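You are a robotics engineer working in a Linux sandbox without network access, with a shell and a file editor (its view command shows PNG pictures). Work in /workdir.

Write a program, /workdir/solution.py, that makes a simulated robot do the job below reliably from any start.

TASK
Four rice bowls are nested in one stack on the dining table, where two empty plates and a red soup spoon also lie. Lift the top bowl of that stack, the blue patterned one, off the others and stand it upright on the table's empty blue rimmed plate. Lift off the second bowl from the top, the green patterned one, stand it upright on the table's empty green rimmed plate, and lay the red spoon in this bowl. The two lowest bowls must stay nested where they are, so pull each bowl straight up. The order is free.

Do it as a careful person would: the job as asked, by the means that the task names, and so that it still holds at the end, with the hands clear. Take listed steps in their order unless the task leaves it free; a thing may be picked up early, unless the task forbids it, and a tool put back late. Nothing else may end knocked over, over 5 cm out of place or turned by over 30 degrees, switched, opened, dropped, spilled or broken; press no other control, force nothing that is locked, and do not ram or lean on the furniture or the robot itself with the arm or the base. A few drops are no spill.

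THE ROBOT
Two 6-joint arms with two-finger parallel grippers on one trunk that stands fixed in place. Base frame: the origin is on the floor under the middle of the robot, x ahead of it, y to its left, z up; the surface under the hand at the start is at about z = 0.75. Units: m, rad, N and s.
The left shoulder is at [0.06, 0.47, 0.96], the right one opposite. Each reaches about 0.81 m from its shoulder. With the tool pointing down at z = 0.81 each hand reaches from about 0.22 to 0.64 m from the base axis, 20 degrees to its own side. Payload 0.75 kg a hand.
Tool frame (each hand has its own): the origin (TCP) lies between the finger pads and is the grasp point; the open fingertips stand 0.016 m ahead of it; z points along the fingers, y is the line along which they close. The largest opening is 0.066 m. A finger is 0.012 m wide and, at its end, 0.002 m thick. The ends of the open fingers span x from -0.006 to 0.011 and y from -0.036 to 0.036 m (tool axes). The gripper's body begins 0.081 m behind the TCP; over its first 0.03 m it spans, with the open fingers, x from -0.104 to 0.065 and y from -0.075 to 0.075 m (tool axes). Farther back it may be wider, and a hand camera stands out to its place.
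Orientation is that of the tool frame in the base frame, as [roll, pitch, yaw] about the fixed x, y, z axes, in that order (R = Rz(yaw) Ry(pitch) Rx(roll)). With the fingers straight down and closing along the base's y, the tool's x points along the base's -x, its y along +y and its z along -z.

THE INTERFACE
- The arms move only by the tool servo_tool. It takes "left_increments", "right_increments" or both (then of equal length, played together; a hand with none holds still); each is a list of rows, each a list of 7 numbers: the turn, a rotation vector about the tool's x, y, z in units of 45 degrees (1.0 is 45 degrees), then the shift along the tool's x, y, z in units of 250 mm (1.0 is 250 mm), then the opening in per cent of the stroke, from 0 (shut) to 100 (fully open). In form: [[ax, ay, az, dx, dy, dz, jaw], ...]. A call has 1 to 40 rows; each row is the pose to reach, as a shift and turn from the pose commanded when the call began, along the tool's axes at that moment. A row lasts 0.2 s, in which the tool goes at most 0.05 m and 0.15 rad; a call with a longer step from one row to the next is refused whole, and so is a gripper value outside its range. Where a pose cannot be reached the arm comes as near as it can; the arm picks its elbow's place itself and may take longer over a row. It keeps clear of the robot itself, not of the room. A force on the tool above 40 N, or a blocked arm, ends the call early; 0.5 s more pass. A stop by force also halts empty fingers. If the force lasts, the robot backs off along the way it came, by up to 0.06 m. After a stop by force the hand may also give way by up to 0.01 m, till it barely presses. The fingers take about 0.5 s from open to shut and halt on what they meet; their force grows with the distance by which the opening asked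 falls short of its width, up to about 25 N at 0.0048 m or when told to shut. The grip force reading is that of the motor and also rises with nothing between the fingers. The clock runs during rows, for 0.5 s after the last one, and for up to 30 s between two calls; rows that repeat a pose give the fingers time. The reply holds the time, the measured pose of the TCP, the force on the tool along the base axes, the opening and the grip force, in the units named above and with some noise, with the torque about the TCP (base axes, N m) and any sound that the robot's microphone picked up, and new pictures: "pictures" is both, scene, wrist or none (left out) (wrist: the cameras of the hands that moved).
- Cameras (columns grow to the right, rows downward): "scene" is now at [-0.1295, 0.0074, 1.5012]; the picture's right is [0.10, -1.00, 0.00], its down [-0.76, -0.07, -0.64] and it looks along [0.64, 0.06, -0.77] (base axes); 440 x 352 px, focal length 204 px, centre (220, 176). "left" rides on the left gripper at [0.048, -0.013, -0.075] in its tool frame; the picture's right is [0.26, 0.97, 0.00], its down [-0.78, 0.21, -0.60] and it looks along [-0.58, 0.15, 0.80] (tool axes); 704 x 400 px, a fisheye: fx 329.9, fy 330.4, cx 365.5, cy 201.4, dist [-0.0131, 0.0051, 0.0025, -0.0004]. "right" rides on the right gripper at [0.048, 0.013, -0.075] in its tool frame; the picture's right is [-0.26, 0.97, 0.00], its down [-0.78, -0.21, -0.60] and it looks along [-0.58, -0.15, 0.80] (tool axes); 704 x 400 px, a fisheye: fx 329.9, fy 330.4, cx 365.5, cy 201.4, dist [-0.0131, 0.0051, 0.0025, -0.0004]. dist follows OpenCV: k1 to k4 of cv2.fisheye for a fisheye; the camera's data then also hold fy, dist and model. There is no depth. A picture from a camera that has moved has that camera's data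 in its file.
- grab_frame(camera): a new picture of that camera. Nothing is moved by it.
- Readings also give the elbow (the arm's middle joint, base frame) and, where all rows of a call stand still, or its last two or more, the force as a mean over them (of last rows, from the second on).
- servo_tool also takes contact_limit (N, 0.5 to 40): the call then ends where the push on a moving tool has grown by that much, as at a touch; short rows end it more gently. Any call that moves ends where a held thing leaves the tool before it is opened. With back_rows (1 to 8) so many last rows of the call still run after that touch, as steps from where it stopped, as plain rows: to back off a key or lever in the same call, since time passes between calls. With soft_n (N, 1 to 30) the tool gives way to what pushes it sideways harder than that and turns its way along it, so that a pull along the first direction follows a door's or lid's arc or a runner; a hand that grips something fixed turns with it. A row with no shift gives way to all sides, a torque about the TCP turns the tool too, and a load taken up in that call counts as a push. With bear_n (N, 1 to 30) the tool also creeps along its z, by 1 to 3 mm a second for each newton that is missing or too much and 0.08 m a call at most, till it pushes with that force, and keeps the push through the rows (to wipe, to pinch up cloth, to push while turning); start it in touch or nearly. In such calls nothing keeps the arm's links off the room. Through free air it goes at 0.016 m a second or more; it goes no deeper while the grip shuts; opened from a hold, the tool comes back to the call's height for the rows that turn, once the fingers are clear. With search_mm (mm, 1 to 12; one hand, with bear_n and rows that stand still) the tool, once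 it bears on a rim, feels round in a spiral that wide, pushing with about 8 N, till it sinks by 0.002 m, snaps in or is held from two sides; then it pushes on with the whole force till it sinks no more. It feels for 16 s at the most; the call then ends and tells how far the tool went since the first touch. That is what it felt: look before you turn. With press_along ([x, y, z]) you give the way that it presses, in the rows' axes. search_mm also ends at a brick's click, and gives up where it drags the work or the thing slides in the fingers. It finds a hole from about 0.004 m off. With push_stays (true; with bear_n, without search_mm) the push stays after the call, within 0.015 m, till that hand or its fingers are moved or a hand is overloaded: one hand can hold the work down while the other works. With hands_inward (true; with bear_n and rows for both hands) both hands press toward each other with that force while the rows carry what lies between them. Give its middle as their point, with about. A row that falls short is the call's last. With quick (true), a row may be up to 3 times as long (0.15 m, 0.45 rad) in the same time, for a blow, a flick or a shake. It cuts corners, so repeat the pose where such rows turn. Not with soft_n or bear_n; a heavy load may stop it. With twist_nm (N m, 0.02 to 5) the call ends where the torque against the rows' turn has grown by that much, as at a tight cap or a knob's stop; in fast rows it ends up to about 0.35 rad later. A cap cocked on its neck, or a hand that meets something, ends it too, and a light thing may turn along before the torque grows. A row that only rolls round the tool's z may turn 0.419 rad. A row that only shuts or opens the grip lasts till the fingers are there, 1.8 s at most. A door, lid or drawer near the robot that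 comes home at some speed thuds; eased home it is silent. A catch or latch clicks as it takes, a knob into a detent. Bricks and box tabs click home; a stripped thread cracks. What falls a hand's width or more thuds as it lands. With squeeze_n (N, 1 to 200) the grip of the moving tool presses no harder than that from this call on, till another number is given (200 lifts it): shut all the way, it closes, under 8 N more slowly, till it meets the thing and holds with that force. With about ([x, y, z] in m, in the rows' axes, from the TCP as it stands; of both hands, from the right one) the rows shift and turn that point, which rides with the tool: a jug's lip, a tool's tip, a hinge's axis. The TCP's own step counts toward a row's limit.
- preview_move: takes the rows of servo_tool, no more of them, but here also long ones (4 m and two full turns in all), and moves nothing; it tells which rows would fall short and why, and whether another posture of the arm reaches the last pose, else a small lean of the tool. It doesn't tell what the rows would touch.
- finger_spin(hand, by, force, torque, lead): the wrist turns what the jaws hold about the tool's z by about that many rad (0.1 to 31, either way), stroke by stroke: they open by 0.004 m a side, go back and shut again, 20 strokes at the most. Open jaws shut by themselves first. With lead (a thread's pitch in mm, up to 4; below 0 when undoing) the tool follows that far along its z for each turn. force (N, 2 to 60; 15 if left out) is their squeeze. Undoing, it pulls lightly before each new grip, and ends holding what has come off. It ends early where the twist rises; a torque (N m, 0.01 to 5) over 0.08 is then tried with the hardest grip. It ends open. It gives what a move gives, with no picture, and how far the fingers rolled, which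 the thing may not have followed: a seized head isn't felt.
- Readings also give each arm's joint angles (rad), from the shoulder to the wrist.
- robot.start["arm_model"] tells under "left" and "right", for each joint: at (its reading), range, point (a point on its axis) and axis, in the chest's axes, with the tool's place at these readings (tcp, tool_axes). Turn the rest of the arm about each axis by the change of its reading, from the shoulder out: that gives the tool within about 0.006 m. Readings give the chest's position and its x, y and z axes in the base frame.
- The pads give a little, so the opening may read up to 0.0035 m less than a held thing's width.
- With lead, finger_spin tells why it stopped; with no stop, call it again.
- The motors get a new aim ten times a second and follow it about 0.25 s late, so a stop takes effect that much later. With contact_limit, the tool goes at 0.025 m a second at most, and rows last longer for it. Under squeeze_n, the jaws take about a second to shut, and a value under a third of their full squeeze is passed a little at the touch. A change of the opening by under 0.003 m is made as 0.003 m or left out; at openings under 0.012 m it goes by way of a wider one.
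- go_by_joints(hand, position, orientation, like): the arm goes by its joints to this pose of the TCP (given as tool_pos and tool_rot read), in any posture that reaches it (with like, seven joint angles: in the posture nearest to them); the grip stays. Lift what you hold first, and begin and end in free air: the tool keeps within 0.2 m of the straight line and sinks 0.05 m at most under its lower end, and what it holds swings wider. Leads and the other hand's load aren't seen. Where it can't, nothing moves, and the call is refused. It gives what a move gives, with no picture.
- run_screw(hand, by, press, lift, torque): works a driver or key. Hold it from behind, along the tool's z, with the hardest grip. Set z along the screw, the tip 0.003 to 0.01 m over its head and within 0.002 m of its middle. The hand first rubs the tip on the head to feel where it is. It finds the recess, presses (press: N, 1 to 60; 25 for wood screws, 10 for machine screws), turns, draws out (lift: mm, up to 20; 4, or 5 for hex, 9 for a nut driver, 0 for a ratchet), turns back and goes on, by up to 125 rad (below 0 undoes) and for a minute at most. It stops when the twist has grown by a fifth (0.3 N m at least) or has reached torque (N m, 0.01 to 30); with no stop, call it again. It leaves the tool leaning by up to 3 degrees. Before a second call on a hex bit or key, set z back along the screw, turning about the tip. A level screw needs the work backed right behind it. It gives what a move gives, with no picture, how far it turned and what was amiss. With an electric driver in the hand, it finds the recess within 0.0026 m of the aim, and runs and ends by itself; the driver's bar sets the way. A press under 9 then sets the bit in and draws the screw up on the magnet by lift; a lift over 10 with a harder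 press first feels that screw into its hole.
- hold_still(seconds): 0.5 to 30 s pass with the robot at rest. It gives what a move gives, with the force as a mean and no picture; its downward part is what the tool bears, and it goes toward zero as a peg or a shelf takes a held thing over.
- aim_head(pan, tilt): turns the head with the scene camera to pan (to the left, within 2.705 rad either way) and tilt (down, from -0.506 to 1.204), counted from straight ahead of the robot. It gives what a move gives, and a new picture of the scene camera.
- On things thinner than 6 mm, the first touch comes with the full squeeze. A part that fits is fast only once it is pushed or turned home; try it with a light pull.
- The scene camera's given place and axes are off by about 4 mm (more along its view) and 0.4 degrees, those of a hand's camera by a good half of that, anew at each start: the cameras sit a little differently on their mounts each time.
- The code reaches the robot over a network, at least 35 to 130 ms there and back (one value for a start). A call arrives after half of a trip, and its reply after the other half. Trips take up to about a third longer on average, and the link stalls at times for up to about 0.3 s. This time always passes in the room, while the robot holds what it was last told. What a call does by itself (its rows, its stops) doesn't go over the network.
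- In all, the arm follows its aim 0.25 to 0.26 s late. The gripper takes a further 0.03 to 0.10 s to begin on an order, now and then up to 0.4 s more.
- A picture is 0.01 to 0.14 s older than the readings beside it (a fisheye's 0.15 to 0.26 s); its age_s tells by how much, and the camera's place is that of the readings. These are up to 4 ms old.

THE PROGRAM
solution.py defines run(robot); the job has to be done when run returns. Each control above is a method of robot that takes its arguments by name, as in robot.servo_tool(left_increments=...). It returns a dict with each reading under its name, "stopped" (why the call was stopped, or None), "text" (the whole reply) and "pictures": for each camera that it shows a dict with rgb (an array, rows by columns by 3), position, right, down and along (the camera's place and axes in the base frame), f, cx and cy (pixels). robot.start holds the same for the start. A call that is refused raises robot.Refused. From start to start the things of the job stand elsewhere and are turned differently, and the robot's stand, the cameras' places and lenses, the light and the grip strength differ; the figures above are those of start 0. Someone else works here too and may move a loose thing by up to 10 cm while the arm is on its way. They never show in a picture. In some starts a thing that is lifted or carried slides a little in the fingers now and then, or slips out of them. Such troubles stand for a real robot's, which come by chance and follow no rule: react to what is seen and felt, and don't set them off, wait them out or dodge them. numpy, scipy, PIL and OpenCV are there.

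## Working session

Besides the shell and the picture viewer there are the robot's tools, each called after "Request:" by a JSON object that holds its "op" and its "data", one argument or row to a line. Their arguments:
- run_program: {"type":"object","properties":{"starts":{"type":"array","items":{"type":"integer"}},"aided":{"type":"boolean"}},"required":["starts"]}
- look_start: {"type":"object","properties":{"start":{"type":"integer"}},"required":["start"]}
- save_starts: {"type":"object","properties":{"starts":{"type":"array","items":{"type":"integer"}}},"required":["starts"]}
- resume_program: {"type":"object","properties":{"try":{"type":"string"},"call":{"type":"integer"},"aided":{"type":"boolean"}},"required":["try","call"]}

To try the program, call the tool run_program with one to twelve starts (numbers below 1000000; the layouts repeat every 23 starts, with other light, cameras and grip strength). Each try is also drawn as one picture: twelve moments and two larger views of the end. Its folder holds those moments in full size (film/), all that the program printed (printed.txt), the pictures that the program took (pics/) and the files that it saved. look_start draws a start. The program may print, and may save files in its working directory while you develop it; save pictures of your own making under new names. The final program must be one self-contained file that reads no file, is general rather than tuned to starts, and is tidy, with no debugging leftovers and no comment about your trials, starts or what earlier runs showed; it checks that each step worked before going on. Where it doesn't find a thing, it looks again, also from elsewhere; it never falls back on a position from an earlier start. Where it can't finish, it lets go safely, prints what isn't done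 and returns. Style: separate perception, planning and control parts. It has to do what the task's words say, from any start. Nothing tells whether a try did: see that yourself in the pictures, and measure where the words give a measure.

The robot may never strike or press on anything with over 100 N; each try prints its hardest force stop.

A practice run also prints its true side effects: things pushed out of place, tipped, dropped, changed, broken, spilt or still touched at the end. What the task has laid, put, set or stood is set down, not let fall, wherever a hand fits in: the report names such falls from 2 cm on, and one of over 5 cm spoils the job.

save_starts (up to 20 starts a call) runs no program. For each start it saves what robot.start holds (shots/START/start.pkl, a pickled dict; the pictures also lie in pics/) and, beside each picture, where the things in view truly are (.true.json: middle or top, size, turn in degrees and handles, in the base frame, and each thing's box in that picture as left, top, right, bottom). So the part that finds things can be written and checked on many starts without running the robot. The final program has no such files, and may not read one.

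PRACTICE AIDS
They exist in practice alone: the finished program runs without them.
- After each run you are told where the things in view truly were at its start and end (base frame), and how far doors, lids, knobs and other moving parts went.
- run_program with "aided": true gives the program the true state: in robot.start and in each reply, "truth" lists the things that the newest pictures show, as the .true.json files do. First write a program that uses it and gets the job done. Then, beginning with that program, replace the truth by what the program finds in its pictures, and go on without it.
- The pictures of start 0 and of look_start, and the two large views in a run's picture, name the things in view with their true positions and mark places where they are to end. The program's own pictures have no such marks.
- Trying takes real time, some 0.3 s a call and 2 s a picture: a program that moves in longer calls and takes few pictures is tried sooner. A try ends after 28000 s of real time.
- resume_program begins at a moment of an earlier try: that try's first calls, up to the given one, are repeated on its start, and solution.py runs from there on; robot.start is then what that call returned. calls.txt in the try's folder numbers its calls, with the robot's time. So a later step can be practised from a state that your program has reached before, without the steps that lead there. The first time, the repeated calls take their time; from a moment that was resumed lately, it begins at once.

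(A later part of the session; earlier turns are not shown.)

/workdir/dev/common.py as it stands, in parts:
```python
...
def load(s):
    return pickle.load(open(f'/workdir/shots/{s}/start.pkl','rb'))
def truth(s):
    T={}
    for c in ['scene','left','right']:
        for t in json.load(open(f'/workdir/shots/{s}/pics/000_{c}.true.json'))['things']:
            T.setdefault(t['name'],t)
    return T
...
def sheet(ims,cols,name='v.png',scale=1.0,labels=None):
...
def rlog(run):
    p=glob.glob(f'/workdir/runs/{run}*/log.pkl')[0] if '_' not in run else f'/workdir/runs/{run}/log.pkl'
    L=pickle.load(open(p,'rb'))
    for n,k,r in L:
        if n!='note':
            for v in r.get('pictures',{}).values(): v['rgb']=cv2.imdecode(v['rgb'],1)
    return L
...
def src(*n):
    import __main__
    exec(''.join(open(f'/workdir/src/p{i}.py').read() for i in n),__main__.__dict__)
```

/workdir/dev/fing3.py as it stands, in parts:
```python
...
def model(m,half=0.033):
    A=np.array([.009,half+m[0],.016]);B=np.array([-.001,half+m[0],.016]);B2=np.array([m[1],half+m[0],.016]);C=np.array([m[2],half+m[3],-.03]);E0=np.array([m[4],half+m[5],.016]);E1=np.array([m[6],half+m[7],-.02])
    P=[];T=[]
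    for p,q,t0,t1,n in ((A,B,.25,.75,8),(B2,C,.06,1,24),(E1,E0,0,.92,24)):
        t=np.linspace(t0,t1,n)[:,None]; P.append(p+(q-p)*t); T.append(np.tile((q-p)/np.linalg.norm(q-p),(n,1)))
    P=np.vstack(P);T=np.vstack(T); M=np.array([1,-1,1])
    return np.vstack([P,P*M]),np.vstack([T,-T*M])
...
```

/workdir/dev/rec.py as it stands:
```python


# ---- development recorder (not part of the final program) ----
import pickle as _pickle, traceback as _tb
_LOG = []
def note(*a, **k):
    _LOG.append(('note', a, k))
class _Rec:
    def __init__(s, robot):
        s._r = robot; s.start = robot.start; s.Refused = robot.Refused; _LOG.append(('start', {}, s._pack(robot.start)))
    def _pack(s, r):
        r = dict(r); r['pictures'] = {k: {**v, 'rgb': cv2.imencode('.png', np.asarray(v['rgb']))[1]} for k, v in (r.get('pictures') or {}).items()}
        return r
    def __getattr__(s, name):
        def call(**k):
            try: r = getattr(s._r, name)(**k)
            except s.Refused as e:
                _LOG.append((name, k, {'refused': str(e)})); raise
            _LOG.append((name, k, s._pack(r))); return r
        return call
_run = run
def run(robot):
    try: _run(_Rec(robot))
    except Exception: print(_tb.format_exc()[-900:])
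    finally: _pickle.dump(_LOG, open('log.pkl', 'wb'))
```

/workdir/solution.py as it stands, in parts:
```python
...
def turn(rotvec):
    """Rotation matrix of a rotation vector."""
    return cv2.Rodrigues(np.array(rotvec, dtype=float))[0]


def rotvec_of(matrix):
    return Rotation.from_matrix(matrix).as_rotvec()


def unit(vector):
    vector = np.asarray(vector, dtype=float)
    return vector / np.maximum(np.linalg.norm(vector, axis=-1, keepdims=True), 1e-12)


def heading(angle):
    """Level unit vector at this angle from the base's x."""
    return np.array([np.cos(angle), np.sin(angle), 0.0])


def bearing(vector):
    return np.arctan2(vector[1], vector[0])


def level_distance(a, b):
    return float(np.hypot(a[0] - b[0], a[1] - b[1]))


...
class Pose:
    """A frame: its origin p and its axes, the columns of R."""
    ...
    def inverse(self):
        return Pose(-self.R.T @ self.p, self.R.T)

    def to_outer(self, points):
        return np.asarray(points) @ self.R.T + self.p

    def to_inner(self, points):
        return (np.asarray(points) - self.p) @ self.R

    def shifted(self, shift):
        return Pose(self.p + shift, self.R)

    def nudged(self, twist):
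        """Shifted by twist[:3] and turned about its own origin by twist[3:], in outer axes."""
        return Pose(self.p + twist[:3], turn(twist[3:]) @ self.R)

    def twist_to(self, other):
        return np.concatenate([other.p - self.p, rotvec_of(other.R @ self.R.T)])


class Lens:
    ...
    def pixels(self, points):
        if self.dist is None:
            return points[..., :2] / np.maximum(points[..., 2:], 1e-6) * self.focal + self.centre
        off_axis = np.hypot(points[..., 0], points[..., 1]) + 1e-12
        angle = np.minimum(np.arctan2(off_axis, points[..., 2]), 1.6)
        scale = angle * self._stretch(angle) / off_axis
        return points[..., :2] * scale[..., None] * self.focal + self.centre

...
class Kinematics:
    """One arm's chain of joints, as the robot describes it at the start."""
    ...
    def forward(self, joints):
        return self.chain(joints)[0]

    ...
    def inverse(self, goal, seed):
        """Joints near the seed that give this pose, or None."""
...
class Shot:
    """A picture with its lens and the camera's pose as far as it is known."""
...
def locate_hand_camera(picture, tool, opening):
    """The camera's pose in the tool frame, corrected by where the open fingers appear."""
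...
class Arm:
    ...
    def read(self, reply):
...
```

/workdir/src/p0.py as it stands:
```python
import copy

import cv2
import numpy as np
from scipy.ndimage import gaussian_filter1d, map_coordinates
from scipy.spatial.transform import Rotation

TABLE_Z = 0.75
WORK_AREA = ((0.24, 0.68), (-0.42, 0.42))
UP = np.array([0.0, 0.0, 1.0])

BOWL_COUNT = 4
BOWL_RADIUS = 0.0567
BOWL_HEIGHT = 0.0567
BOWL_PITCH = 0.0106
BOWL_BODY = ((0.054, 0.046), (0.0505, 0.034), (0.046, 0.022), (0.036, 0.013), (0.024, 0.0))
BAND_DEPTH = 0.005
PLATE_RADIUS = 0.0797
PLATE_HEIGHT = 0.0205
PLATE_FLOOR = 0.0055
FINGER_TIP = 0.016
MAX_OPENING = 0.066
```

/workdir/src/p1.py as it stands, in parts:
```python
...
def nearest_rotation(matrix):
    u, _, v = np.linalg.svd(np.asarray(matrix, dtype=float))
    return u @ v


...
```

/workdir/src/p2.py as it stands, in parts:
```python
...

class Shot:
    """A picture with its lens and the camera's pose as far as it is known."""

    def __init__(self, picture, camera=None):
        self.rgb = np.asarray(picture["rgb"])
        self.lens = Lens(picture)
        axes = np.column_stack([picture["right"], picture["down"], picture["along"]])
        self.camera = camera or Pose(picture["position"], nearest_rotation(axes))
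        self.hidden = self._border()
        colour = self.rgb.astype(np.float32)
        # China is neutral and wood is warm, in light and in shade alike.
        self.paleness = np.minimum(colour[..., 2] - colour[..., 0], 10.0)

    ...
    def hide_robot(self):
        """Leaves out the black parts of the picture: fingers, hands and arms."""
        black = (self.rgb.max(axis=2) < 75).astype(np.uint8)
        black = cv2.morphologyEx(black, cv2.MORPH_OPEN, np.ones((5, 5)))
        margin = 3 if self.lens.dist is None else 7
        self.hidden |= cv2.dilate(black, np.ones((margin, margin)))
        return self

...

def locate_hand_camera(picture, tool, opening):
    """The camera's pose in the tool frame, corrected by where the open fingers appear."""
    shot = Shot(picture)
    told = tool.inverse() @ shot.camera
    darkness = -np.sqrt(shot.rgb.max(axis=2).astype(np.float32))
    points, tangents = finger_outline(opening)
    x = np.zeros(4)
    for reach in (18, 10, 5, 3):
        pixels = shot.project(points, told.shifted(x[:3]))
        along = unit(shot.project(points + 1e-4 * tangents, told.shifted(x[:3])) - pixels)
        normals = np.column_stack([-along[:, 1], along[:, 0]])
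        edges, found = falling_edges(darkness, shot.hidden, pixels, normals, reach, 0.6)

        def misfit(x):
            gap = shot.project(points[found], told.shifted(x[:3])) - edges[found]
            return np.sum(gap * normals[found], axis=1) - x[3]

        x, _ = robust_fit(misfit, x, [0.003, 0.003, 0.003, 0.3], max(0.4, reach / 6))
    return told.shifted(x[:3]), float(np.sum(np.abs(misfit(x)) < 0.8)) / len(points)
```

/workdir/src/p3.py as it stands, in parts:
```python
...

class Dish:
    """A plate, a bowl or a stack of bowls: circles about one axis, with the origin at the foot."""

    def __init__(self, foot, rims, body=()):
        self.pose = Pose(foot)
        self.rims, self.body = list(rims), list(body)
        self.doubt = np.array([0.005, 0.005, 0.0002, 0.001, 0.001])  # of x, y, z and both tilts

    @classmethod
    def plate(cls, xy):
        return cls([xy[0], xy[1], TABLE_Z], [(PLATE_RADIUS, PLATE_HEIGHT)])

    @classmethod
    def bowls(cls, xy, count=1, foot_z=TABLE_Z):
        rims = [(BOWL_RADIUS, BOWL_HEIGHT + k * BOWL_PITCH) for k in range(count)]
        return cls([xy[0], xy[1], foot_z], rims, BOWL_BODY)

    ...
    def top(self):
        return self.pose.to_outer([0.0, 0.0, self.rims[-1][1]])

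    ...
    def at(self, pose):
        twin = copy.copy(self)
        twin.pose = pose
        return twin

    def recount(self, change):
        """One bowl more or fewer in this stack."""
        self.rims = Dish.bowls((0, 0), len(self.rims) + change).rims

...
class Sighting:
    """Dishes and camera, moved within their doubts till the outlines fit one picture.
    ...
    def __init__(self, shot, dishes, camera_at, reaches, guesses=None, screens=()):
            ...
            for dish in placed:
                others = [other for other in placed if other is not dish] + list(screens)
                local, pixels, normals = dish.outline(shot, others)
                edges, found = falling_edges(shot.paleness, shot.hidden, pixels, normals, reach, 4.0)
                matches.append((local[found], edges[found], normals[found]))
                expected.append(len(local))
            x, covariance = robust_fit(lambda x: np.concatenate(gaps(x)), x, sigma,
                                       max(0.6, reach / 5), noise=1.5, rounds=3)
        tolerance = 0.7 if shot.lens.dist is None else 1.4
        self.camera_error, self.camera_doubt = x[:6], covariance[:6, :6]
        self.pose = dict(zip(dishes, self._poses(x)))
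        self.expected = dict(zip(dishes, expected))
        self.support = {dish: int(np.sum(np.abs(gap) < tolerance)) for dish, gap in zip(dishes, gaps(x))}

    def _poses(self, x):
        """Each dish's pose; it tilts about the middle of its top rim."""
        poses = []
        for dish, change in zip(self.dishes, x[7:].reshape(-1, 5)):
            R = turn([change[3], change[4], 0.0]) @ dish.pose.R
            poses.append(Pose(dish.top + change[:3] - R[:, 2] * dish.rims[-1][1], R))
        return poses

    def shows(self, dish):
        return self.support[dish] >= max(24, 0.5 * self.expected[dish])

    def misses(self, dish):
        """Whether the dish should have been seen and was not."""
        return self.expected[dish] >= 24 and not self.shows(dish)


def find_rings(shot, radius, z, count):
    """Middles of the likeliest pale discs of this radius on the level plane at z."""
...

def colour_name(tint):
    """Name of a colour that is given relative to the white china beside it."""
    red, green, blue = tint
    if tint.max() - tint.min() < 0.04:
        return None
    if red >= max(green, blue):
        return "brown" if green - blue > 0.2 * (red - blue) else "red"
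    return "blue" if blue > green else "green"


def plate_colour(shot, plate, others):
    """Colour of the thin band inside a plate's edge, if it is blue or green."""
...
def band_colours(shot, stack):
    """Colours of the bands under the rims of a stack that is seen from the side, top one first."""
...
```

```bash
cd /workdir; python3 - <<'E'
s=open('src/p3.py').read()
s=s.replace('''        self.doubt = np.array([0.005, 0.005, 0.0002, 0.001, 0.001])  # of x, y, z and both tilts
''','''        self.doubt = self.AT_REST
        self.pinch = None  # where the fingers hold it, in its own frame
''')
s=s.replace('''with the origin at the foot."""

    def __init__(self, foot''','''with the origin at the foot."""

    # Doubts of x, y, z and both tilts.
    AT_REST = np.array([0.005, 0.005, 0.0002, 0.001, 0.001])
    IN_HAND = np.array([0.006, 0.006, 0.002, 0.1, 0.1])
    FALLEN = np.array([0.01, 0.01, 0.008, 0.1, 0.1])

    def __init__(self, foot''')
s=s.replace('''        """Each dish's pose; it tilts about the middle of its top rim."""
        poses = []
        for dish, change in zip(self.dishes, x[7:].reshape(-1, 5)):
            R = turn([change[3], change[4], 0.0]) @ dish.pose.R
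            poses.append(Pose(dish.top + change[:3] - R[:, 2] * dish.rims[-1][1], R))
        return poses

    def shows(self, dish):
        return self.support[dish] >= max(24, 0.5 * self.expected[dish])
''','''        """Each dish's pose; it tilts about the pinch, or else about the middle of its top rim."""
        poses = []
        for dish, change in zip(self.dishes, x[7:].reshape(-1, 5)):
            pivot = np.array([0.0, 0.0, dish.rims[-1][1]]) if dish.pinch is None else dish.pinch
            R = turn([change[3], change[4], 0.0]) @ dish.pose.R
            poses.append(Pose(dish.pose.to_outer(pivot) + change[:3] - R @ pivot, R))
        return poses

    def shows(self, dish):
        return self.support[dish] >= max(24, self.share * self.expected[dish])
''')
s=s.replace('''        tolerance = 0.7 if shot.lens.dist is None else 1.4
''','''        tolerance, self.share = (0.7, 0.7) if shot.lens.dist is None else (1.4, 0.5)
''')
s=s.replace('''def colour_name(tint):''','''def follow_dishes(shot, dishes, camera_at, reaches, screens=()):
    """Moves the dishes to where the picture shows them, also those that someone has shifted."""
    seen, guesses = Sighting(shot, dishes, camera_at, reaches, screens=screens), {}
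    for dish in dishes:
        for xy in find_rings(shot, dish.radius, dish.top[2], 4) if seen.misses(dish) else []:
            if level_distance(xy, dish.top) < 0.14:
                tried = {**guesses, dish: xy - dish.top[:2]}
                other = Sighting(shot, dishes, camera_at, reaches, tried, screens)
                if other.shows(dish) and sum(other.support.values()) > sum(seen.support.values()):
                    seen, guesses = other, tried
                    break
    for dish in filter(seen.shows, dishes):
        dish.pose = seen.pose[dish]
    return seen


def find_dishes(shot, model, known=()):
    """All dishes like this model that the scene camera shows beside the known ones, clearest first."""
    found = []
    for xy in find_rings(shot, model.radius, model.top[2], 8):
        dish = model.at(Pose([xy[0], xy[1], model.pose.p[2]]))
        seen = Sighting(shot, [dish], lambda _: shot.camera, SCENE_REACHES, screens=known)
        if seen.shows(dish):
            found.append((seen.support[dish], dish.at(seen.pose[dish])))
    distinct = []
    for _, dish in sorted(found, key=lambda entry: -entry[0]):
        if all(level_distance(dish.top, other.top) > model.radius for other in distinct):
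            distinct.append(dish)
    return distinct


def colour_name(tint):''')
s=s.replace('''class Dish:
''','''# How far edges are sought in each round of a fit, in pixels.
SCENE_REACHES = (4, 2.5, 2)
NEAR_REACHES = (14, 7, 3)
WIDE_REACHES = (30, 18, 9, 4, 3)


class Dish:
''')
open('src/p3.py','w').write(s)
E
cat > src/p5.py <<'E'


# ======================================================================================
# Planning: poses of the hand
# ======================================================================================

PINCH_LEAN = 0.29  # the fingers lie along the bowl's sloping wall
PINCH_DEPTH = 0.006  # of the fingertips under the rim; the next rim is BOWL_PITCH under it
PINCH_RADIUS = 0.0532
RIM_OPENING = 0.034
TRAVEL_Z = 0.95


def park_pose(arm):
    return Pose([0.30, 0.35 * arm.sign, 1.03], np.diag([-1.0, 1.0, -1.0]))


def toward_shoulder(arm, point):
    return heading(bearing(arm.kinematics.shoulder - point))


def rim_pinch(arm, bowl):
    """The pose that pinches the top bowl's wall on the side of this arm's shoulder."""
    axis = bowl.pose.R[:, 2]
    outward = toward_shoulder(arm, bowl.top)
    outward = unit(outward - axis * (outward @ axis))
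    z = -np.cos(PINCH_LEAN) * axis - np.sin(PINCH_LEAN) * outward
    y = (np.cos(PINCH_LEAN) * outward - np.sin(PINCH_LEAN) * axis) * arm.sign
    rim = bowl.top + PINCH_RADIUS * outward
    return Pose(rim + (PINCH_DEPTH - FINGER_TIP) * z, np.column_stack([np.cross(y, z), y, z]))


def seat_on(dish):
    """Where the foot of a bowl rests on this plate or in this bowl."""
    rise = len(dish.rims) * BOWL_PITCH if dish.body else PLATE_FLOOR
    return dish.pose.p + rise * UP


def setting_pose(arm, bowl, foot):
    """The pose in which the held bowl stands upright at this place, its pinch toward the shoulder."""
    yaw = bearing(toward_shoulder(arm, foot)) - bearing(bowl.pinch)
    return Pose(foot, turn(yaw * UP)) @ bowl.pose.inverse()


def side_view(arm, stack):
    """The pose from which the hand's camera sees the stack's bands level from the side."""
    outward, pitch = toward_shoulder(arm, stack.top), 0.8
    z = -np.cos(pitch) * UP - np.sin(pitch) * outward
    x = np.cos(pitch) * outward - np.sin(pitch) * UP
    return Pose(stack.top + 0.105 * outward - 0.022 * UP, np.column_stack([x, np.cross(z, x), z]))
E
cat > src/p6.py <<'E'


# ======================================================================================
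# Control: one arm
# ======================================================================================

class Failure(Exception):
    """A step cannot be done."""


class Slip(Failure):
    """The held thing has left the fingers."""


class Blocked(Failure):
    """The hand has met something on its way."""


class Arm:
    """An arm that is commanded in true poses, making up for its friction and its reading errors."""

    PLAY = np.array([2.0, 18.0, 9.0, 3.0, 5.0, 3.0]) * 1e-3  # how far each joint trails its aim
    EMPTY = 0.001  # shut jaws that are no wider than this hold nothing

    def __init__(self, robot, side):
        self.robot, self.side = robot, side
        self.sign = 1 if side == "left" else -1
        self.kinematics = Kinematics(robot.start, side)
        self.offset = np.zeros(6)  # true joint angles less the read ones
        self.doubt = np.diag(np.radians([1.0, 1.0, 1.2, 2.0, 2.0, 2.5]) ** 2)
        self.lead = np.zeros(6)
        self.jaw = MAX_OPENING
        self.load = None  # the held thing, with its pose in the tool frame
        self.seat = None  # the camera's pose in the tool frame
        self.oriented = False
        self._read(robot.start)
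        self.aim = self.joints

    @property
    def pose(self):
        return self.kinematics.forward(self.joints + self.offset)

    def _read(self, reply):
        self.reading = Pose(reply[self.side + "_tool_pos"],
                            Rotation.from_euler("xyz", reply[self.side + "_tool_rot"]).as_matrix())
        coarse = np.array(reply[self.side + "_joint angles"])[self.kinematics.moving]
        fine = self.kinematics.inverse(self.reading, coarse)
        self.joints = coarse if fine is None else fine
        self.opening = reply[self.side + "_opening"]

    # ---- camera ----

    def _picture(self):
        reply = self.robot.grab_frame(camera=self.side)
        self._read(reply)
        return reply["pictures"][self.side]

    def calibrate_camera(self, picture=None):
        """Finds the camera's seat from the open fingers; tells how well their outline fitted."""
        picture = picture or self._picture()
        self.seat, quality = locate_hand_camera(picture, self.reading, self.opening)
        return quality

    def shot(self):
        picture = self._picture()
        return Shot(picture, self.pose @ self.seat).hide_robot()

    def camera_at(self, error):
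        offset = self.offset + np.linalg.cholesky(self.doubt) @ error
        return self.kinematics.forward(self.joints + offset) @ self.seat

    def learn(self, sighting):
        root = np.linalg.cholesky(self.doubt)
        self.offset = self.offset + root @ sighting.camera_error
        self.doubt = root @ sighting.camera_doubt @ root.T
        self.oriented = True

    def _forget(self, degrees):
        """The reading errors change with posture and load."""
        self.doubt = self.doubt + np.eye(6) * np.radians(degrees) ** 2

    # ---- motion ----

    def reaches(self, *poses):
        joints = self.joints + self.offset
        for pose in poses:
            joints = self.kinematics.inverse(pose, joints)
            if joints is None:
                return False
        return True

    def move(self, *goals, step=0.024, jaw=None, steady=False):
        """Goes along straight lines through the goals, by this step in each row.

        A joint that turns back is led by its play. With steady, the leads stay as they are, which
        is more exact for going on in the same direction.
        """
        sag = self.aim - self.joints - self.lead
        joints, lead, pose, aims = self.joints + self.offset, self.lead, self.pose, [self.aim]
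        for goal in goals:
            twist = pose.twist_to(goal)
            length = max(np.linalg.norm(twist[:3]), np.linalg.norm(twist[3:]) / 3.5)
            for part in np.linspace(0, 1, int(length / step) + 2)[1:]:
                following = self.kinematics.inverse(pose.nudged(part * twist), joints)
                if following is None:
                    raise Failure(f"the {self.side} arm cannot reach {np.round(goal.p, 2)}")
                if not steady:
                    lead = np.clip(lead + 10 * (following - joints), -self.PLAY, self.PLAY)
                joints = following
                aim = joints - self.offset + sag + lead
                aims += list(np.linspace(aims[-1], aim, self._rows_between(aims[-1], aim) + 1)[1:])
            pose = goal
        self.jaw = self.jaw if jaw is None else jaw
        before = self.joints
        stopped = self._play(aims[1:] + aims[-1:])
        self._forget(0.1 + 0.6 * np.abs(self.joints - before).max())
        if stopped:
            self.lead, self.aim = lead, self.joints + sag + lead
        else:
            sliding = ((self.joints - before) * np.sign(lead) > 0.002) & (np.abs(lead) >= self.PLAY)
            self.lead = np.where(sliding, lead, np.clip(self.aim - sag - self.joints, -self.PLAY, self.PLAY))
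        self._check(stopped)

    def _rows_between(self, aim, following):
        twist = self.kinematics.forward(aim).twist_to(self.kinematics.forward(following))
        return int(max(np.linalg.norm(twist[:3]) / 0.04, np.linalg.norm(twist[3:]) / 0.12)) + 1

    def _play(self, aims, **options):
        """Sends the aims as rows; returns why they were cut short, if they were."""
        for first in range(0, len(aims), 40):
            origin, rows = self.kinematics.forward(self.aim).inverse(), []
            for aim in aims[first:first + 40]:
                change = origin @ self.kinematics.forward(aim)
                row = [*rotvec_of(change.R) / (np.pi / 4), *change.p / 0.25, 100 * self.jaw / MAX_OPENING]
                rows.append([float(value) for value in row])
                self.aim = aim
            reply = self.robot.servo_tool(**{self.side + "_increments": rows}, **options)
            self._read(reply)
            if reply["stopped"]:
                return reply["stopped"]
        return None

    def _check(self, stopped):
        if self.load is not None and self.opening < self.EMPTY:
            self.load = None
            raise Slip(f"the thing slipped from the {self.side} hand")
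        if stopped:
            raise Blocked(f"the {self.side} arm was stopped: {stopped}")

    def rise(self, z, step=0.024):
        """Straight up to this height, or as far toward it as the arm reaches."""
        for height in np.arange(z - self.pose.p[2], 0.003, -0.01):
            goal = self.pose.shifted(height * UP)
            if self.reaches(goal):
                return self.move(goal, step=step)

    def set_jaw(self, opening):
        self.jaw = opening
        self._check(self._play([self.aim] * 3))

    def take(self, load):
        self.load = load
        self._forget(0.4)

    def release(self, opening):
        self.load = None
        self.set_jaw(opening)
        self._forget(0.4)
E
cat > src/p7.py <<'E'


# ======================================================================================
# Control: looking, taking and setting down
# ======================================================================================

ONE_WALL = 0.0066  # jaws that stay wider than this hold two bowls' walls


class Workplace:
    """The robot at the table: what it knows of the dishes, and the skills that handle them."""

    def __init__(self, robot):
        self.robot = robot
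        self.left, self.right = Arm(robot, "left"), Arm(robot, "right")
        self.dishes = []

    # ---- looking ----

    def prepare(self):
        """Takes both hands out of the head's view and calibrates their cameras."""
        for arm in (self.left, self.right):
            quality = arm.calibrate_camera(self.robot.start["pictures"][arm.side])
            self.park(arm)
            if quality < 0.75:
                arm.calibrate_camera()

    def park(self, arm):
        arm.rise(TRAVEL_Z)
        arm.move(park_pose(arm))

    def scene_shots(self):
        """Pictures from the head, each with another aim."""
        for pan, tilt in ((0.0, 0.9), (0.25, 1.05), (-0.25, 0.8)):
            yield Shot(self.robot.aim_head(pan=pan, tilt=tilt)["pictures"]["scene"]).hide_robot()

    def look(self, arm, wanted):
        """Corrects the arm's errors and the dishes' places by a new picture of the hand's camera.

        Returns that picture if it shows the wanted dish.
        """
        shot = arm.shot()
        screens = [self._see_held_bowl(arm, shot)] if isinstance(arm.load, Dish) else []
        reaches = NEAR_REACHES if arm.oriented else WIDE_REACHES
        seen = follow_dishes(shot, self.dishes, arm.camera_at, reaches, screens)
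        before = arm.pose  #D
        if any(map(seen.shows, self.dishes)):
            arm.learn(seen)
            shot.camera = arm.pose @ arm.seat
        note('look', arm.side, d=before.twist_to(arm.pose), sup=[(seen.support[d], seen.expected[d]) for d in self.dishes], pos=[d.top for d in self.dishes], offset=arm.offset, ok=seen.shows(wanted), shot=(shot.camera.p, shot.camera.R), dishes=[(d.pose.p, d.pose.R, d.rims) for d in self.dishes + screens])  #D
        return shot if seen.shows(wanted) else None

    def _see_held_bowl(self, arm, shot):
        """Finds how the bowl hangs in the fingers; returns it with its pose in the room."""
        bowl = arm.load.at(arm.pose @ arm.load.pose)
        seen = Sighting(shot, [bowl], lambda _: shot.camera, WIDE_REACHES)
        note('held', arm.side, sup=(seen.support[bowl], seen.expected[bowl]), d=bowl.pose.twist_to(seen.pose[bowl]), tilt=bowl.at(seen.pose[bowl]).tilt, top=bowl.at(seen.pose[bowl]).top)  #D
        if seen.support[bowl] >= 24:
            bowl.pose = seen.pose[bowl]
            arm.load.pose = arm.pose.inverse() @ bowl.pose
        return bowl

    def search(self, arm, dish):
        """Looks for a dish that is not where it was: from higher up, then from the head."""
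        note('search')  #D
        arm.rise(TRAVEL_Z + 0.03)
        if self.look(arm, dish):
            return
        for shot in self.scene_shots():
            if follow_dishes(shot, self.dishes, lambda _: shot.camera, SCENE_REACHES).shows(dish):
                return
            self.park(arm)
        raise Failure("a dish is no longer to be seen")

    def approach(self, arm, dish, goal, heights, jaw=None):
        """Comes down over goal(), which follows the dish, and looks from each of these heights.

        Begins anew from the top wherever the dish turns out to be elsewhere. Returns the last picture.
        """
        for _ in range(5):
            for stage, height in enumerate(heights):
                arm.move(goal().shifted(height * UP), step=0.024 if stage == 0 else 0.012, jaw=jaw)
                shot = self.look(arm, dish)
                if not shot:
                    self.search(arm, dish)
                    break
                if level_distance(arm.pose.p, goal().p) > (0.03 if stage == 0 else 0.01):
                    arm.rise(goal().p[2] + heights[0])
                    break
            else:
                return shot
        raise Failure("the hand does not get over the dish")

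    # ---- bowls ----

    def pinch_rim(self, arm, stack):
        """Shuts the fingers on the wall of the top bowl, and of that one alone."""
        def goal():
            return rim_pinch(arm, stack).shifted(higher * UP)

        higher = 0.0
        for _ in range(5):
            self.approach(arm, stack, goal, (0.09, 0.04, 0.016), jaw=RIM_OPENING)
            arm.move(goal().shifted(0.004 * UP), step=0.004, steady=True)
            if not self.look(arm, stack):
                continue
            arm.move(goal(), step=0.002, steady=True)
            error = arm.pose.p - goal().p
            note('pinch', err=error)  #D
            if -0.0015 < error[2] < 0.002 and np.linalg.norm(error[:2]) < 0.004:
                arm.set_jaw(0.012)
                arm.set_jaw(0.0)
                note('shut', err=arm.pose.p - goal().p, opening=arm.opening)  #D
                if arm.EMPTY < arm.opening < ONE_WALL:
                    return
                higher += 0.001 if arm.opening > arm.EMPTY else -0.001
                arm.set_jaw(RIM_OPENING)
            arm.rise(arm.pose.p[2] + 0.03, step=0.012)
        raise Failure("the fingers do not get hold of one bowl's rim")

    def lift_bowl(self, arm, stack):
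        """Pulls the top bowl straight up till it is clear of the others."""
        self.pinch_rim(arm, stack)
        pose = stack.pose @ Pose((len(stack.rims) - 1) * BOWL_PITCH * UP)
        bowl = Dish.bowls((0, 0)).at(arm.pose.inverse() @ pose)
        bowl.doubt, bowl.pinch = Dish.IN_HAND, bowl.pose.to_inner([0.0, 0.0, FINGER_TIP - 0.003])
        arm.take(bowl)
        stack.recount(-1)
        if not stack.rims:
            self.dishes.remove(stack)
        start = arm.pose
        arm.move(start.shifted(0.02 * UP), step=0.004)
        arm.move(start.shifted(0.07 * UP), step=0.012)

    def set_bowl(self, arm, base):
        """Stands the held bowl on this plate or in this bowl; returns the bowls that stand there then."""
        def goal():
            return setting_pose(arm, arm.load, seat_on(base))

        clear = max(dish.top[2] for dish in self.dishes) + 0.016 - seat_on(base)[2]
        arm.rise(goal().p[2] + clear)
        self.approach(arm, base, goal, (clear, 0.04, 0.014))
        arm.move(goal().shifted(-0.001 * UP), step=0.003, steady=True)
        note('set', err=arm.pose.p - goal().p)  #D
        arm.release(0.012)
        arm.set_jaw(RIM_OPENING)
        if base.body:
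            base.recount(+1)
        else:
            base = Dish.bowls(base.pose.p, 1, seat_on(base)[2])
            self.dishes.append(base)
        arm.rise(arm.pose.p[2] + 0.09, step=0.012)
        return base

    def move_bowl(self, arm, stack, base):
        try:
            self.lift_bowl(arm, stack)
            bowls = self.set_bowl(arm, base)
        except Failure:
            arm.shot(); next(self.scene_shots()); arm.rise(1.0); arm.shot(); self.park(arm); next(self.scene_shots())  #D
            raise
        if not self.look(arm, bowls):
            raise Failure("the bowl is not seen where it was set down")
        return bowls
E
cat > src/p8.py <<'E'


# ======================================================================================
# The job
# ======================================================================================

class Job:
    def __init__(self, robot):
        self.place = Workplace(robot)
        self.stack, self.plates, self.bowls = None, {}, {}
        self.to_do = ["the blue bowl on the blue rimmed plate",
                      "the green bowl on the green rimmed plate",
                      "the red spoon in the green bowl"]

    def arm_for(self, dish):
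        return self.place.left if dish.top[1] > self.stack.top[1] else self.place.right

    def find_dishes(self):
        """Finds the stack, and returns the plates round it, the nearest first."""
        for shot in self.place.scene_shots():
            stacks = find_dishes(shot, Dish.bowls((0, 0), BOWL_COUNT))
            plates = find_dishes(shot, Dish.plate((0, 0)), stacks[:1])
            if stacks:
                plates = [plate for plate in plates if level_distance(plate.top, stacks[0].top) < 0.36]
                if len(plates) >= 2:
                    self.stack = stacks[0]
                    self.place.dishes = [self.stack] + plates
                    return plates
        raise Failure("the stack and the two plates are not to be seen")

    def read_plates(self, plates):
        """Tells the plates apart by the colour of their rims."""
        for plate in sorted(plates, key=lambda plate: -plate.top[1]):
            arm, others = self.arm_for(plate), [dish for dish in self.place.dishes if dish is not plate]
            for height in (0.12, 0.09):
                shot = self.place.approach(arm, plate, lambda: rim_pinch(arm, plate), (height + 0.04,))
                colour = plate_colour(shot, plate, others)
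                note('plate', colour)  #D
                if colour:
                    self.plates[colour] = plate
                    break
            if colour != "blue":
                self.place.park(arm)
        if len(self.plates) < 2:
            raise Failure("there is no blue rimmed and green rimmed plate to be seen")

    def read_stack(self):
        """The bowls' colours from the top down, read from the side."""
        first = self.arm_for(self.plates["blue"])
        for arm in (first, self.place.left if first is self.place.right else self.place.right):
            self.place.approach(arm, self.stack, lambda: side_view(arm, self.stack), (0.11,))
            arm.move(side_view(arm, self.stack), step=0.012)
            shot = arm.shot()
            colours = band_colours(shot, self.stack)
            note('bands', colours, shot=(shot.camera.p, shot.camera.R), top=self.stack.top)  #D
            arm.rise(TRAVEL_Z)
            if None not in colours and colours.count("blue") == colours.count("green") == 1:
                if arm is not first:
                    self.place.park(arm)
                return colours
            self.place.park(arm)
        raise Failure("the bowls' colours cannot be told")

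    def serve(self, colour):
        """Stands the stack's top bowl on the plate of this colour."""
        plate = self.plates[colour]
        self.bowls[colour] = self.place.move_bowl(self.arm_for(plate), self.stack, plate)
        self.to_do.pop(0)

    def do(self):
        self.place.prepare()
        self.read_plates(self.find_dishes())
        colours = self.read_stack()
        order = "from the top the bowls are " + ", ".join(colours)
        if colours[0] != "blue":
            raise Failure(order + ": the blue one is not on top")
        self.serve("blue")
        holder, server = self.arm_for(self.plates["blue"]), self.arm_for(self.plates["green"])
        if colours[1] == "green":
            self.place.park(holder)
            self.serve("green")
        elif colours[2] == "green" and MAY_LIFT_COVERING_BOWL:
            self.place.move_bowl(holder, self.stack, self.bowls["blue"])
            self.place.park(holder)
            self.serve("green")
            self.place.park(server)
            self.place.move_bowl(holder, self.bowls["blue"], self.stack)
            self.place.park(holder)
        else:
            raise Failure(order + ": the green one is among the two lowest, which must stay nested")

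    def withdraw(self):
        for arm in (self.place.left, self.place.right):
            self.place.park(arm)


def run(robot):
    job = Job(robot)
    try:
        job.do()
    except Failure as failure:
        print(f"Stopped: {failure}.")
    job.withdraw()
E
cat > dev/mk.sh <<'E'
#!/bin/bash
# usage: mk.sh True|False [extra files]  -> development build with the recorder
cd /workdir; v=$1; shift; cat src/p?.py "$@" dev/rec.py | sed "s/^MAY_LIFT_COVERING_BOWL = False/MAY_LIFT_COVERING_BOWL = $v/" > solution.py; python3 -m py_compile solution.py && wc -l solution.py
E
chmod +x dev/mk.sh; sed -i 's/^TABLE_Z = 0.75/MAY_LIFT_COVERING_BOWL = False\n\nTABLE_Z = 0.75/' src/p0.py; dev/mk.sh False
cat > dev/show.py <<'E'
from common import *
import sys
def show(run,lo=0,hi=9999,only=None):
    L=rlog(run)
    for i,(n,k,r) in enumerate(L):
        if not lo<=i<=hi: continue
        if n=='note' and (not only or k[0] in only):
            if k[0]=='look': s=f"d {r['d'][:3]*1e3} {np.degrees(r['d'][3:])} {r['sup']} {'' if r['ok'] else 'LOST'}"
            elif k[0]=='held': s=f"d {r['d'][:3]*1e3} {np.degrees(r['d'][3:])} {r['sup']} tilt {np.degrees(r['tilt']):.1f}"
            else: s=' '.join(f'{a} {np.round(np.array(b)*1e3,1) if a in ("err","opening","p") else b}' for a,b in r.items() if a not in('shot','top'))
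            print(i,*k,' '.join(s.split()))
        elif n!='note' and r.get('stopped'): print(i,n,'t %.1f'%r['time'],'STOP',r['stopped'])
if __name__=='__main__': show(sys.argv[1],*map(int,sys.argv[2:4]))
E
```

```text
1040 solution.py
```

Request:
{"op": "run_program", "data": {
  "starts": [0]
}}

```text
start 0: the program ran to its end; ended at 10 s after 5 calls; force stops 0; side effects: none; picture: runs/013_start0/film.png
truly, at the start (base frame, m): blue flower rice bowl middle [0.42, 0.01, 0.81], turned 90.0 degrees; blue rimmed side plate middle [0.415, -0.155, 0.761], turned 90.0 degrees; green flower rice bowl middle [0.42, 0.01, 0.789], turned 90.0 degrees; green rimmed side plate middle [0.415, 0.18, 0.761], turned 90.0 degrees; melamine soup spoon middle [0.571, 0.14, 0.763], turned -90.0 degrees; red blessing rice bowl middle [0.42, 0.01, 0.8], turned 90.0 degrees; brown blessing rice bowl middle [0.42, 0.01, 0.779], turned 90.0 degrees; china soup spoon middle [0.428, -0.26, 0.763], turned -180.0 degrees; gas can lock lever middle [0.607, -0.082, 0.803], slid to 0.0 (shut 0.0, open 0.025); cassette stove knob middle [0.609, -0.14, 0.79], turned to 0.0 degrees (shut 0.0, open 160.0); red lacquer chopstick middle [0.47, 0.296, 0.753], turned -180.0 degrees; red lacquer chopstick middle [0.47, 0.31, 0.753], turned -180.0 degrees; green sauce dish middle [0.55, -0.29, 0.76], turned 90.0 degrees; clay hot pot middle [0.75, 0.02, 0.89], turned -180.0 degrees
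truly, at the end (base frame, m): blue flower rice bowl middle [0.42, 0.01, 0.81], turned 90.0 degrees; blue rimmed side plate middle [0.415, -0.155, 0.761], turned 90.0 degrees; green flower rice bowl middle [0.42, 0.01, 0.789], turned 90.0 degrees; green rimmed side plate middle [0.415, 0.18, 0.761], turned 90.0 degrees; melamine soup spoon middle [0.571, 0.14, 0.763], turned -90.0 degrees; red blessing rice bowl middle [0.42, 0.01, 0.8], turned 90.0 degrees; brown blessing rice bowl middle [0.42, 0.01, 0.779], turned 90.0 degrees; red lacquer chopstick middle [0.47, 0.296, 0.753], turned -180.0 degrees; red lacquer chopstick middle [0.47, 0.31, 0.753], turned -180.0 degrees; china soup spoon middle [0.428, -0.26, 0.763], turned -180.0 degrees; bamboo chopstick middle [0.47, -0.49, 0.753], turned -180.0 degrees; bamboo chopstick middle [0.47, -0.504, 0.753], turned -180.0 degrees; green sauce dish middle [0.55, -0.29, 0.76], turned 90.0 degrees; china soup spoon middle [0.428, 0.54, 0.763], turned -180.0 degrees; brown sauce dish middle [0.55, 0.51, 0.76], turned 90.0 degrees; gas can lock lever middle [0.607, -0.082, 0.803], slid to 0.0 (shut 0.0, open 0.025)
truly, parts that move: gas can lock lever slides from 0 (shut) to 25 (open) mm: 0 at the start, 0 to 0 on the way, 0 at the end; cassette stove knob turns from 0 (shut) to 160 (open) degrees: 0 at the start, 0 to 0 on the way, 0 at the end
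last):
  File "solution.py", line 1038, in run
    try: _run(_Rec(robot))
         ~~~~^^^^^^^^^^^^^
  File "solution.py", line 1012, in run
    job.do()
    ~~~~~~^^
  File "solution.py", line 984, in do
    self.read_plates(self.find_dishes())
    ~~~~~~~~~~~~~~~~^^^^^^^^^^^^^^^^^^^^
  File "solution.py", line 948, in read_plates
    shot = self.place.approach(arm, plate, lambda: rim_pinch(arm, plate), (height + 0.04,))
  File "solution.py", line 831, in approach
    shot = self.look(arm, dish)
  File "solution.py", line 790, in look
    shot = arm.shot()
  File "solution.py", line 645, in shot
    picture = self._picture()
  File "solution.py", line 635, in _picture
    self._read(reply)
    ~~~~~~~~~~^^^^^^^
  File "solution.py", line 624, in _read
    self.reading = Pose(reply[self.side + "_tool_pos"],
                        ~~~~~^^^^^^^^^^^^^^^^^^^^^^^^^
KeyError: 'left_tool_pos'
```

```bash
cd /workdir/dev; python3 show.py 013
```

```text
(no output)
```

```bash
cd /workdir; python3 - <<'E'
s=open('src/p6.py').read()
a=s.index("    def _read(self, reply):"); b=s.index("    def camera_at(self")
s=s[:a]+'''    def _read(self, reply):
        self.joints = np.array(reply[self.side + "_joint angles"])[self.kinematics.moving]
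        self.opening = reply[self.side + "_opening"]
        rotation = Rotation.from_euler("xyz", reply[self.side + "_tool_rot"]).as_matrix()
        self._read_tool(Pose(reply[self.side + "_tool_pos"], rotation))

    def _read_tool(self, tool):
        self.reading = tool
        joints = self.kinematics.inverse(tool, self.joints)
        self.joints = self.joints if joints is None else joints

    # ---- camera ----

    def _picture(self):
        """A new picture; its camera's told place is also the newest reading of the arm."""
        picture = self.robot.grab_frame(camera=self.side)["pictures"][self.side]
        self._read_tool(told_camera(picture) @ self.told_seat.inverse())
        return picture

    def calibrate_camera(self, picture=None):
        """Finds the camera's seat from the open fingers; tells how well their outline fitted."""
        picture = picture or self._picture()
        self.seat, quality = locate_hand_camera(picture, self.told_seat, self.opening)
        return quality

    def shot(self):
        picture = self._picture()
        return Shot(picture, self.pose @ self.seat).hide_robot()

'''+s[b:]
s=s.replace('''        self.seat = None  # the camera's pose in the tool frame
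        self.oriented = False
        self._read(robot.start)
        self.aim = self.joints
''','''        self.oriented = False
        self._read(robot.start)
        self.aim = self.joints
        self.told_seat = self.reading.inverse() @ told_camera(robot.start["pictures"][side])
        self.seat = self.told_seat  # the camera's pose in the tool frame
''')
open('src/p6.py','w').write(s)
s=open('src/p2.py').read()
s=s.replace('''class Shot:
''','''def told_camera(picture):
    axes = np.column_stack([picture["right"], picture["down"], picture["along"]])
    return Pose(picture["position"], nearest_rotation(axes))


class Shot:
''')
s=s.replace('''        axes = np.column_stack([picture["right"], picture["down"], picture["along"]])
        self.camera = camera or Pose(picture["position"], nearest_rotation(axes))
''','''        self.camera = camera or told_camera(picture)
''')
s=s.replace('def locate_hand_camera(picture, tool, opening):','def locate_hand_camera(picture, told, opening):').replace("    told = tool.inverse() @ shot.camera\n","")
open('src/p2.py','w').write(s)
E
dev/mk.sh False
```

```text
1048 solution.py
```

Request:
{"op": "run_program", "data": {
  "starts": [0]
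}}

```text
start 0: the program ran to its end; ended at 27 s after 14 calls; force stops 0; side effects: none; picture: runs/014_start0/film.png
truly, at the start (base frame, m): blue flower rice bowl middle [0.42, 0.01, 0.81], turned 90.0 degrees; blue rimmed side plate middle [0.415, -0.155, 0.761], turned 90.0 degrees; green flower rice bowl middle [0.42, 0.01, 0.789], turned 90.0 degrees; green rimmed side plate middle [0.415, 0.18, 0.761], turned 90.0 degrees; melamine soup spoon middle [0.571, 0.14, 0.763], turned -90.0 degrees; red blessing rice bowl middle [0.42, 0.01, 0.8], turned 90.0 degrees; brown blessing rice bowl middle [0.42, 0.01, 0.779], turned 90.0 degrees; china soup spoon middle [0.428, -0.26, 0.763], turned -180.0 degrees; gas can lock lever middle [0.607, -0.082, 0.803], slid to 0.0 (shut 0.0, open 0.025); cassette stove knob middle [0.609, -0.14, 0.79], turned to 0.0 degrees (shut 0.0, open 160.0); red lacquer chopstick middle [0.47, 0.296, 0.753], turned -180.0 degrees; red lacquer chopstick middle [0.47, 0.31, 0.753], turned -180.0 degrees; green sauce dish middle [0.55, -0.29, 0.76], turned 90.0 degrees; clay hot pot middle [0.75, 0.02, 0.89], turned -180.0 degrees
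truly, at the end (base frame, m): blue flower rice bowl middle [0.42, 0.01, 0.81], turned 90.0 degrees; blue rimmed side plate middle [0.415, -0.155, 0.761], turned 90.0 degrees; green flower rice bowl middle [0.42, 0.01, 0.789], turned 90.0 degrees; green rimmed side plate middle [0.415, 0.18, 0.761], turned 90.0 degrees; melamine soup spoon middle [0.571, 0.14, 0.763], turned -90.0 degrees; red blessing rice bowl middle [0.42, 0.01, 0.8], turned 90.0 degrees; brown blessing rice bowl middle [0.42, 0.01, 0.779], turned 90.0 degrees; gas can lock lever middle [0.607, -0.082, 0.803], slid to 0.0 (shut 0.0, open 0.025); cassette stove knob middle [0.609, -0.14, 0.79], turned to 0.0 degrees (shut 0.0, open 160.0); green sauce dish middle [0.55, -0.29, 0.76], turned 90.0 degrees; red lacquer chopstick middle [0.47, 0.31, 0.753], turned -180.0 degrees; red lacquer chopstick middle [0.47, 0.296, 0.753], turned -180.0 degrees; china soup spoon middle [0.428, 0.54, 0.763], turned -180.0 degrees; brown sauce dish middle [0.55, 0.51, 0.76], turned 90.0 degrees; cassette stove middle [0.75, -0.02, 0.802], turned -90.0 degrees; stove gas cartridge middle [0.755, -0.142, 0.855], turned -90.0 degrees
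truly, parts that move: gas can lock lever slides from 0 (shut) to 25 (open) mm: 0 at the start, 0 to 0 on the way, 0 at the end; cassette stove knob turns from 0 (shut) to 160 (open) degrees: 0 at the start, 0 to 0 on the way, 0 at the end
Stopped: the right arm cannot reach [ 0.36 -0.07  0.95].
Traceback (most recent call last):
  File "solution.py", line 1046, in run
    try: _run(_Rec(robot))
         ~~~~^^^^^^^^^^^^^
  File "solution.py", line 1023, in run
    job.withdraw()
    ~~~~~~~~~~~~^^
  File "solution.py", line 1014, in withdraw
    self.place.park(arm)
    ~~~~~~~~~~~~~~~^^^^^
  File "solution.py", line 785, in park
    arm.rise(TRAVEL_Z)
    ~~~~~~~~^^^^^^^^^^
  File "solution.py", line 743, in rise
    return self.move(goal, step=step)
           ~~~~~~~~~^^^^^^^^^^^^^^^^^
  File "solution.py", line 694, in move
    raise Failure(f"the {self.side} arm cannot reach {np.round(goal.p, 2)}")
<run_path>.Failure: the right arm cannot reach [ 0.36 -0.07  0.95]
```

```bash
cd /workdir/dev; python3 show.py 014
```

```text
6 look left d [-2.6 -2.2 7. ] [-1.1 0.6 0.9] [(0, 0), (0, 0), (85, 85)]
7 plate green 
12 look right d [-4.5 2.4 3.8] [-0. 0.3 0.7] [(0, 0), (85, 85), (0, 0)]
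13 plate blue 
16 look right d [ 0.2 1.9 -1.9] [-0.7 -0.4 0.7] [(69, 70), (26, 26), (46, 64)]
19 bands ['blue', 'red', 'green', 'brown'] 
```

```bash
cd /workdir/dev; cat > b2.py <<'E'
from common import *
src(0,1,2,3,5)
st=load(0)
class A:
    def __init__(s,side): s.kinematics=Kinematics(st,side); s.sign=1 if side=='left' else -1
def sv(arm,stack,pitch,dz,az=0,r=.105):
    outward=heading(bearing(toward_shoulder(arm, stack.top))+az*arm.sign)
    z = -np.cos(pitch) * UP - np.sin(pitch) * outward
    x = np.cos(pitch) * outward - np.sin(pitch) * UP
    return Pose(stack.top + r * outward + dz * UP, np.column_stack([x, np.cross(z, x), z]))
R={}
for s in range(23):
    T=truth(s); stack=Dish.bowls(T['blue flower rice bowl']['centre'],4)
    for side,n in(('right','blue'),('left','green')):
        a=A(side); K=a.kinematics; b=Dish.bowls(T[n+' rimmed side plate']['centre'],1,.756)
        for tag,P in (('set',rim_pinch(a,b)),('pinch',rim_pinch(a,stack)),('sv.8',sv(a,stack,.8,-.022)),('sv.45',sv(a,stack,.45,-.032)),('sv.45up',sv(a,stack,.45,.1)),('sv.35',sv(a,stack,.35,-.032)),('sv.6az',sv(a,stack,.6,-.028,.6))):
            q=K.inverse(P,K.inverse(Pose(P.p+[0,0,.1],np.diag([-1.,1,-1])),K.home) if K.inverse(Pose(P.p+[0,0,.1],np.diag([-1.,1,-1])),K.home) is not None else K.home); R.setdefault((side,tag),[]).append(np.full(6,np.nan) if q is None else np.degrees(q))
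for k,v in R.items(): v=np.array(v); print(k,'fail',np.isnan(v[:,0]).sum(),'q3',np.nanmin(v[:,3]).round(),np.nanmax(v[:,3]).round(),'q4',np.nanmin(v[:,4]).round(),np.nanmax(v[:,4]).round())
E
OMP_NUM_THREADS=1 python3 b2.py; python3 - <<'E'
import sys; sys.path.insert(0,'/workdir/dev')
from common import *
L=rlog('014'); ims=[r['pictures'][k['camera']]['rgb'] for n,k,r in L if n=='grab_frame']; sheet(ims,2,scale=.7)
E
```

```text
('right', 'set') fail 0 q3 0.0 0.0 q4 22.0 36.0
('right', 'pinch') fail 0 q3 0.0 0.0 q4 38.0 59.0
('right', 'sv.8') fail 5 q3 0.0 0.0 q4 -20.0 -3.0
('right', 'sv.45') fail 0 q3 -0.0 -0.0 q4 12.0 29.0
('right', 'sv.45up') fail 0 q3 -0.0 -0.0 q4 37.0 48.0
('right', 'sv.35') fail 0 q3 -0.0 -0.0 q4 21.0 39.0
('right', 'sv.6az') fail 0 q3 -60.0 -40.0 q4 32.0 41.0
('left', 'set') fail 0 q3 0.0 0.0 q4 22.0 31.0
('left', 'pinch') fail 0 q3 0.0 0.0 q4 40.0 49.0
('left', 'sv.8') fail 0 q3 -0.0 -0.0 q4 -18.0 -10.0
('left', 'sv.45') fail 0 q3 0.0 0.0 q4 14.0 22.0
('left', 'sv.45up') fail 0 q3 0.0 0.0 q4 37.0 43.0
('left', 'sv.35') fail 0 q3 0.0 0.0 q4 23.0 31.0
('left', 'sv.6az') fail 0 q3 -57.0 -47.0 q4 32.0 36.0
```

View /workdir/dev/v.png

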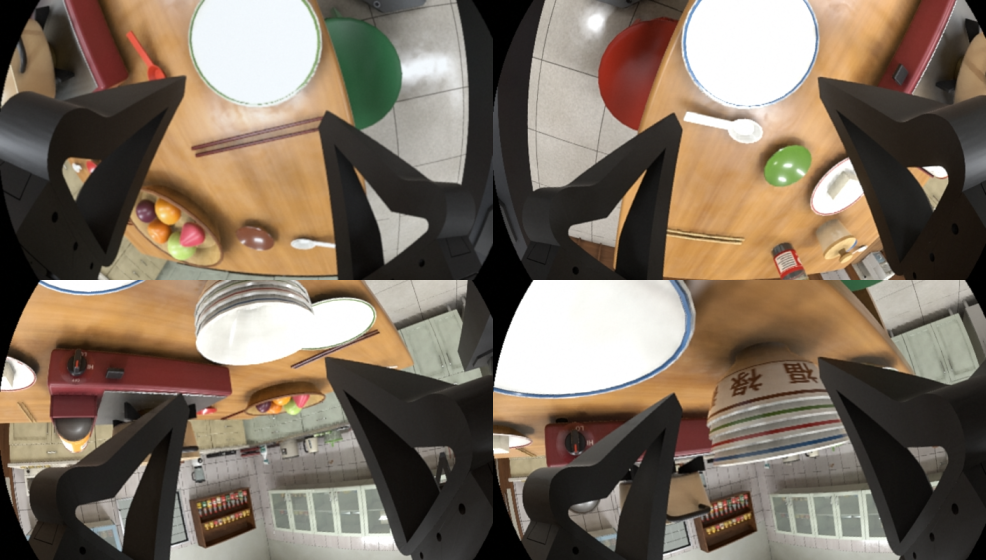

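```bash
cd /workdir; python3 - <<'E'
s=open('src/p5.py').read()
a=s.index("def side_view(")
s=s[:a]+'''def viewing_pose(arm, point, pitch, distance, rise):
    """A pose short of this point whose camera faces it from the side of the arm's shoulder."""
    outward = toward_shoulder(arm, point)
    z = -np.cos(pitch) * UP - np.sin(pitch) * outward
    x = np.cos(pitch) * outward - np.sin(pitch) * UP
    return Pose(point + distance * outward + rise * UP, np.column_stack([x, np.cross(z, x), z]))


def top_view(arm, dish):
    return viewing_pose(arm, dish.top, 0.0, 0.03, 0.0)


def side_view(arm, stack):
    """The pose from which the camera sees the bands under the stack's rims."""
    return viewing_pose(arm, stack.top, 0.38, 0.10, -0.03)
'''
open('src/p5.py','w').write(s)
s=open('src/p8.py').read()
s=s.replace('''            for height in (0.12, 0.09):
                shot = self.place.approach(arm, plate, lambda: rim_pinch(arm, plate), (height + 0.04,))
''','''            for height in (0.15, 0.12):
                shot = self.place.approach(arm, plate, lambda: top_view(arm, plate), (height,))
''').replace("arm.rise(TRAVEL_Z)\n            if None","arm.rise(self.stack.top[2] + 0.08)\n            if None")
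open('src/p8.py','w').write(s)
s=open('src/p6.py').read()
a=s.index("    def reaches(self"); b=s.index("        self.jaw = self.jaw if jaw is None")
s=s[:a]+'''    def trace(self, goals, step=0.024):
        """True joint angles along straight lines through the goals, or None if they are out of reach."""
        path, pose = [self.joints + self.offset], self.pose
        for goal in goals:
            twist = pose.twist_to(goal)
            length = max(np.linalg.norm(twist[:3]), np.linalg.norm(twist[3:]) / 3.5)
            for part in np.linspace(0, 1, int(length / step) + 2)[1:]:
                path.append(self.kinematics.inverse(pose.nudged(part * twist), path[-1]))
                if path[-1] is None:
                    return None
            pose = goal
        return np.array(path)

    def move(self, *goals, step=0.024, jaw=None, steady=False):
        """Goes along straight lines through the goals, by this step in each row.

        A joint that turns back is led by its play. With steady, the leads stay as they are, which
        is more exact for going on in the same direction.
        """
        path = self.trace(goals, step)
        if path is None:
            raise Failure(f"the {self.side} arm cannot reach {np.round(goals[-1].p, 2)}")
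        sag = self.aim - self.joints - self.lead
        lead, aims = self.lead, [self.aim]
        for joints, change in zip(path[1:], np.diff(path, axis=0)):
            if not steady:
                lead = np.clip(lead + 10 * change, -self.PLAY, self.PLAY)
            aim = joints - self.offset + sag + lead
            aims += list(np.linspace(aims[-1], aim, self._rows_between(aims[-1], aim) + 1)[1:])
'''+s[b:]
s=s.replace("            if self.reaches(goal):","            if self.trace([goal], step) is not None:")
open('src/p6.py','w').write(s)
E
dev/mk.sh True
```

```text
1057 solution.py
```

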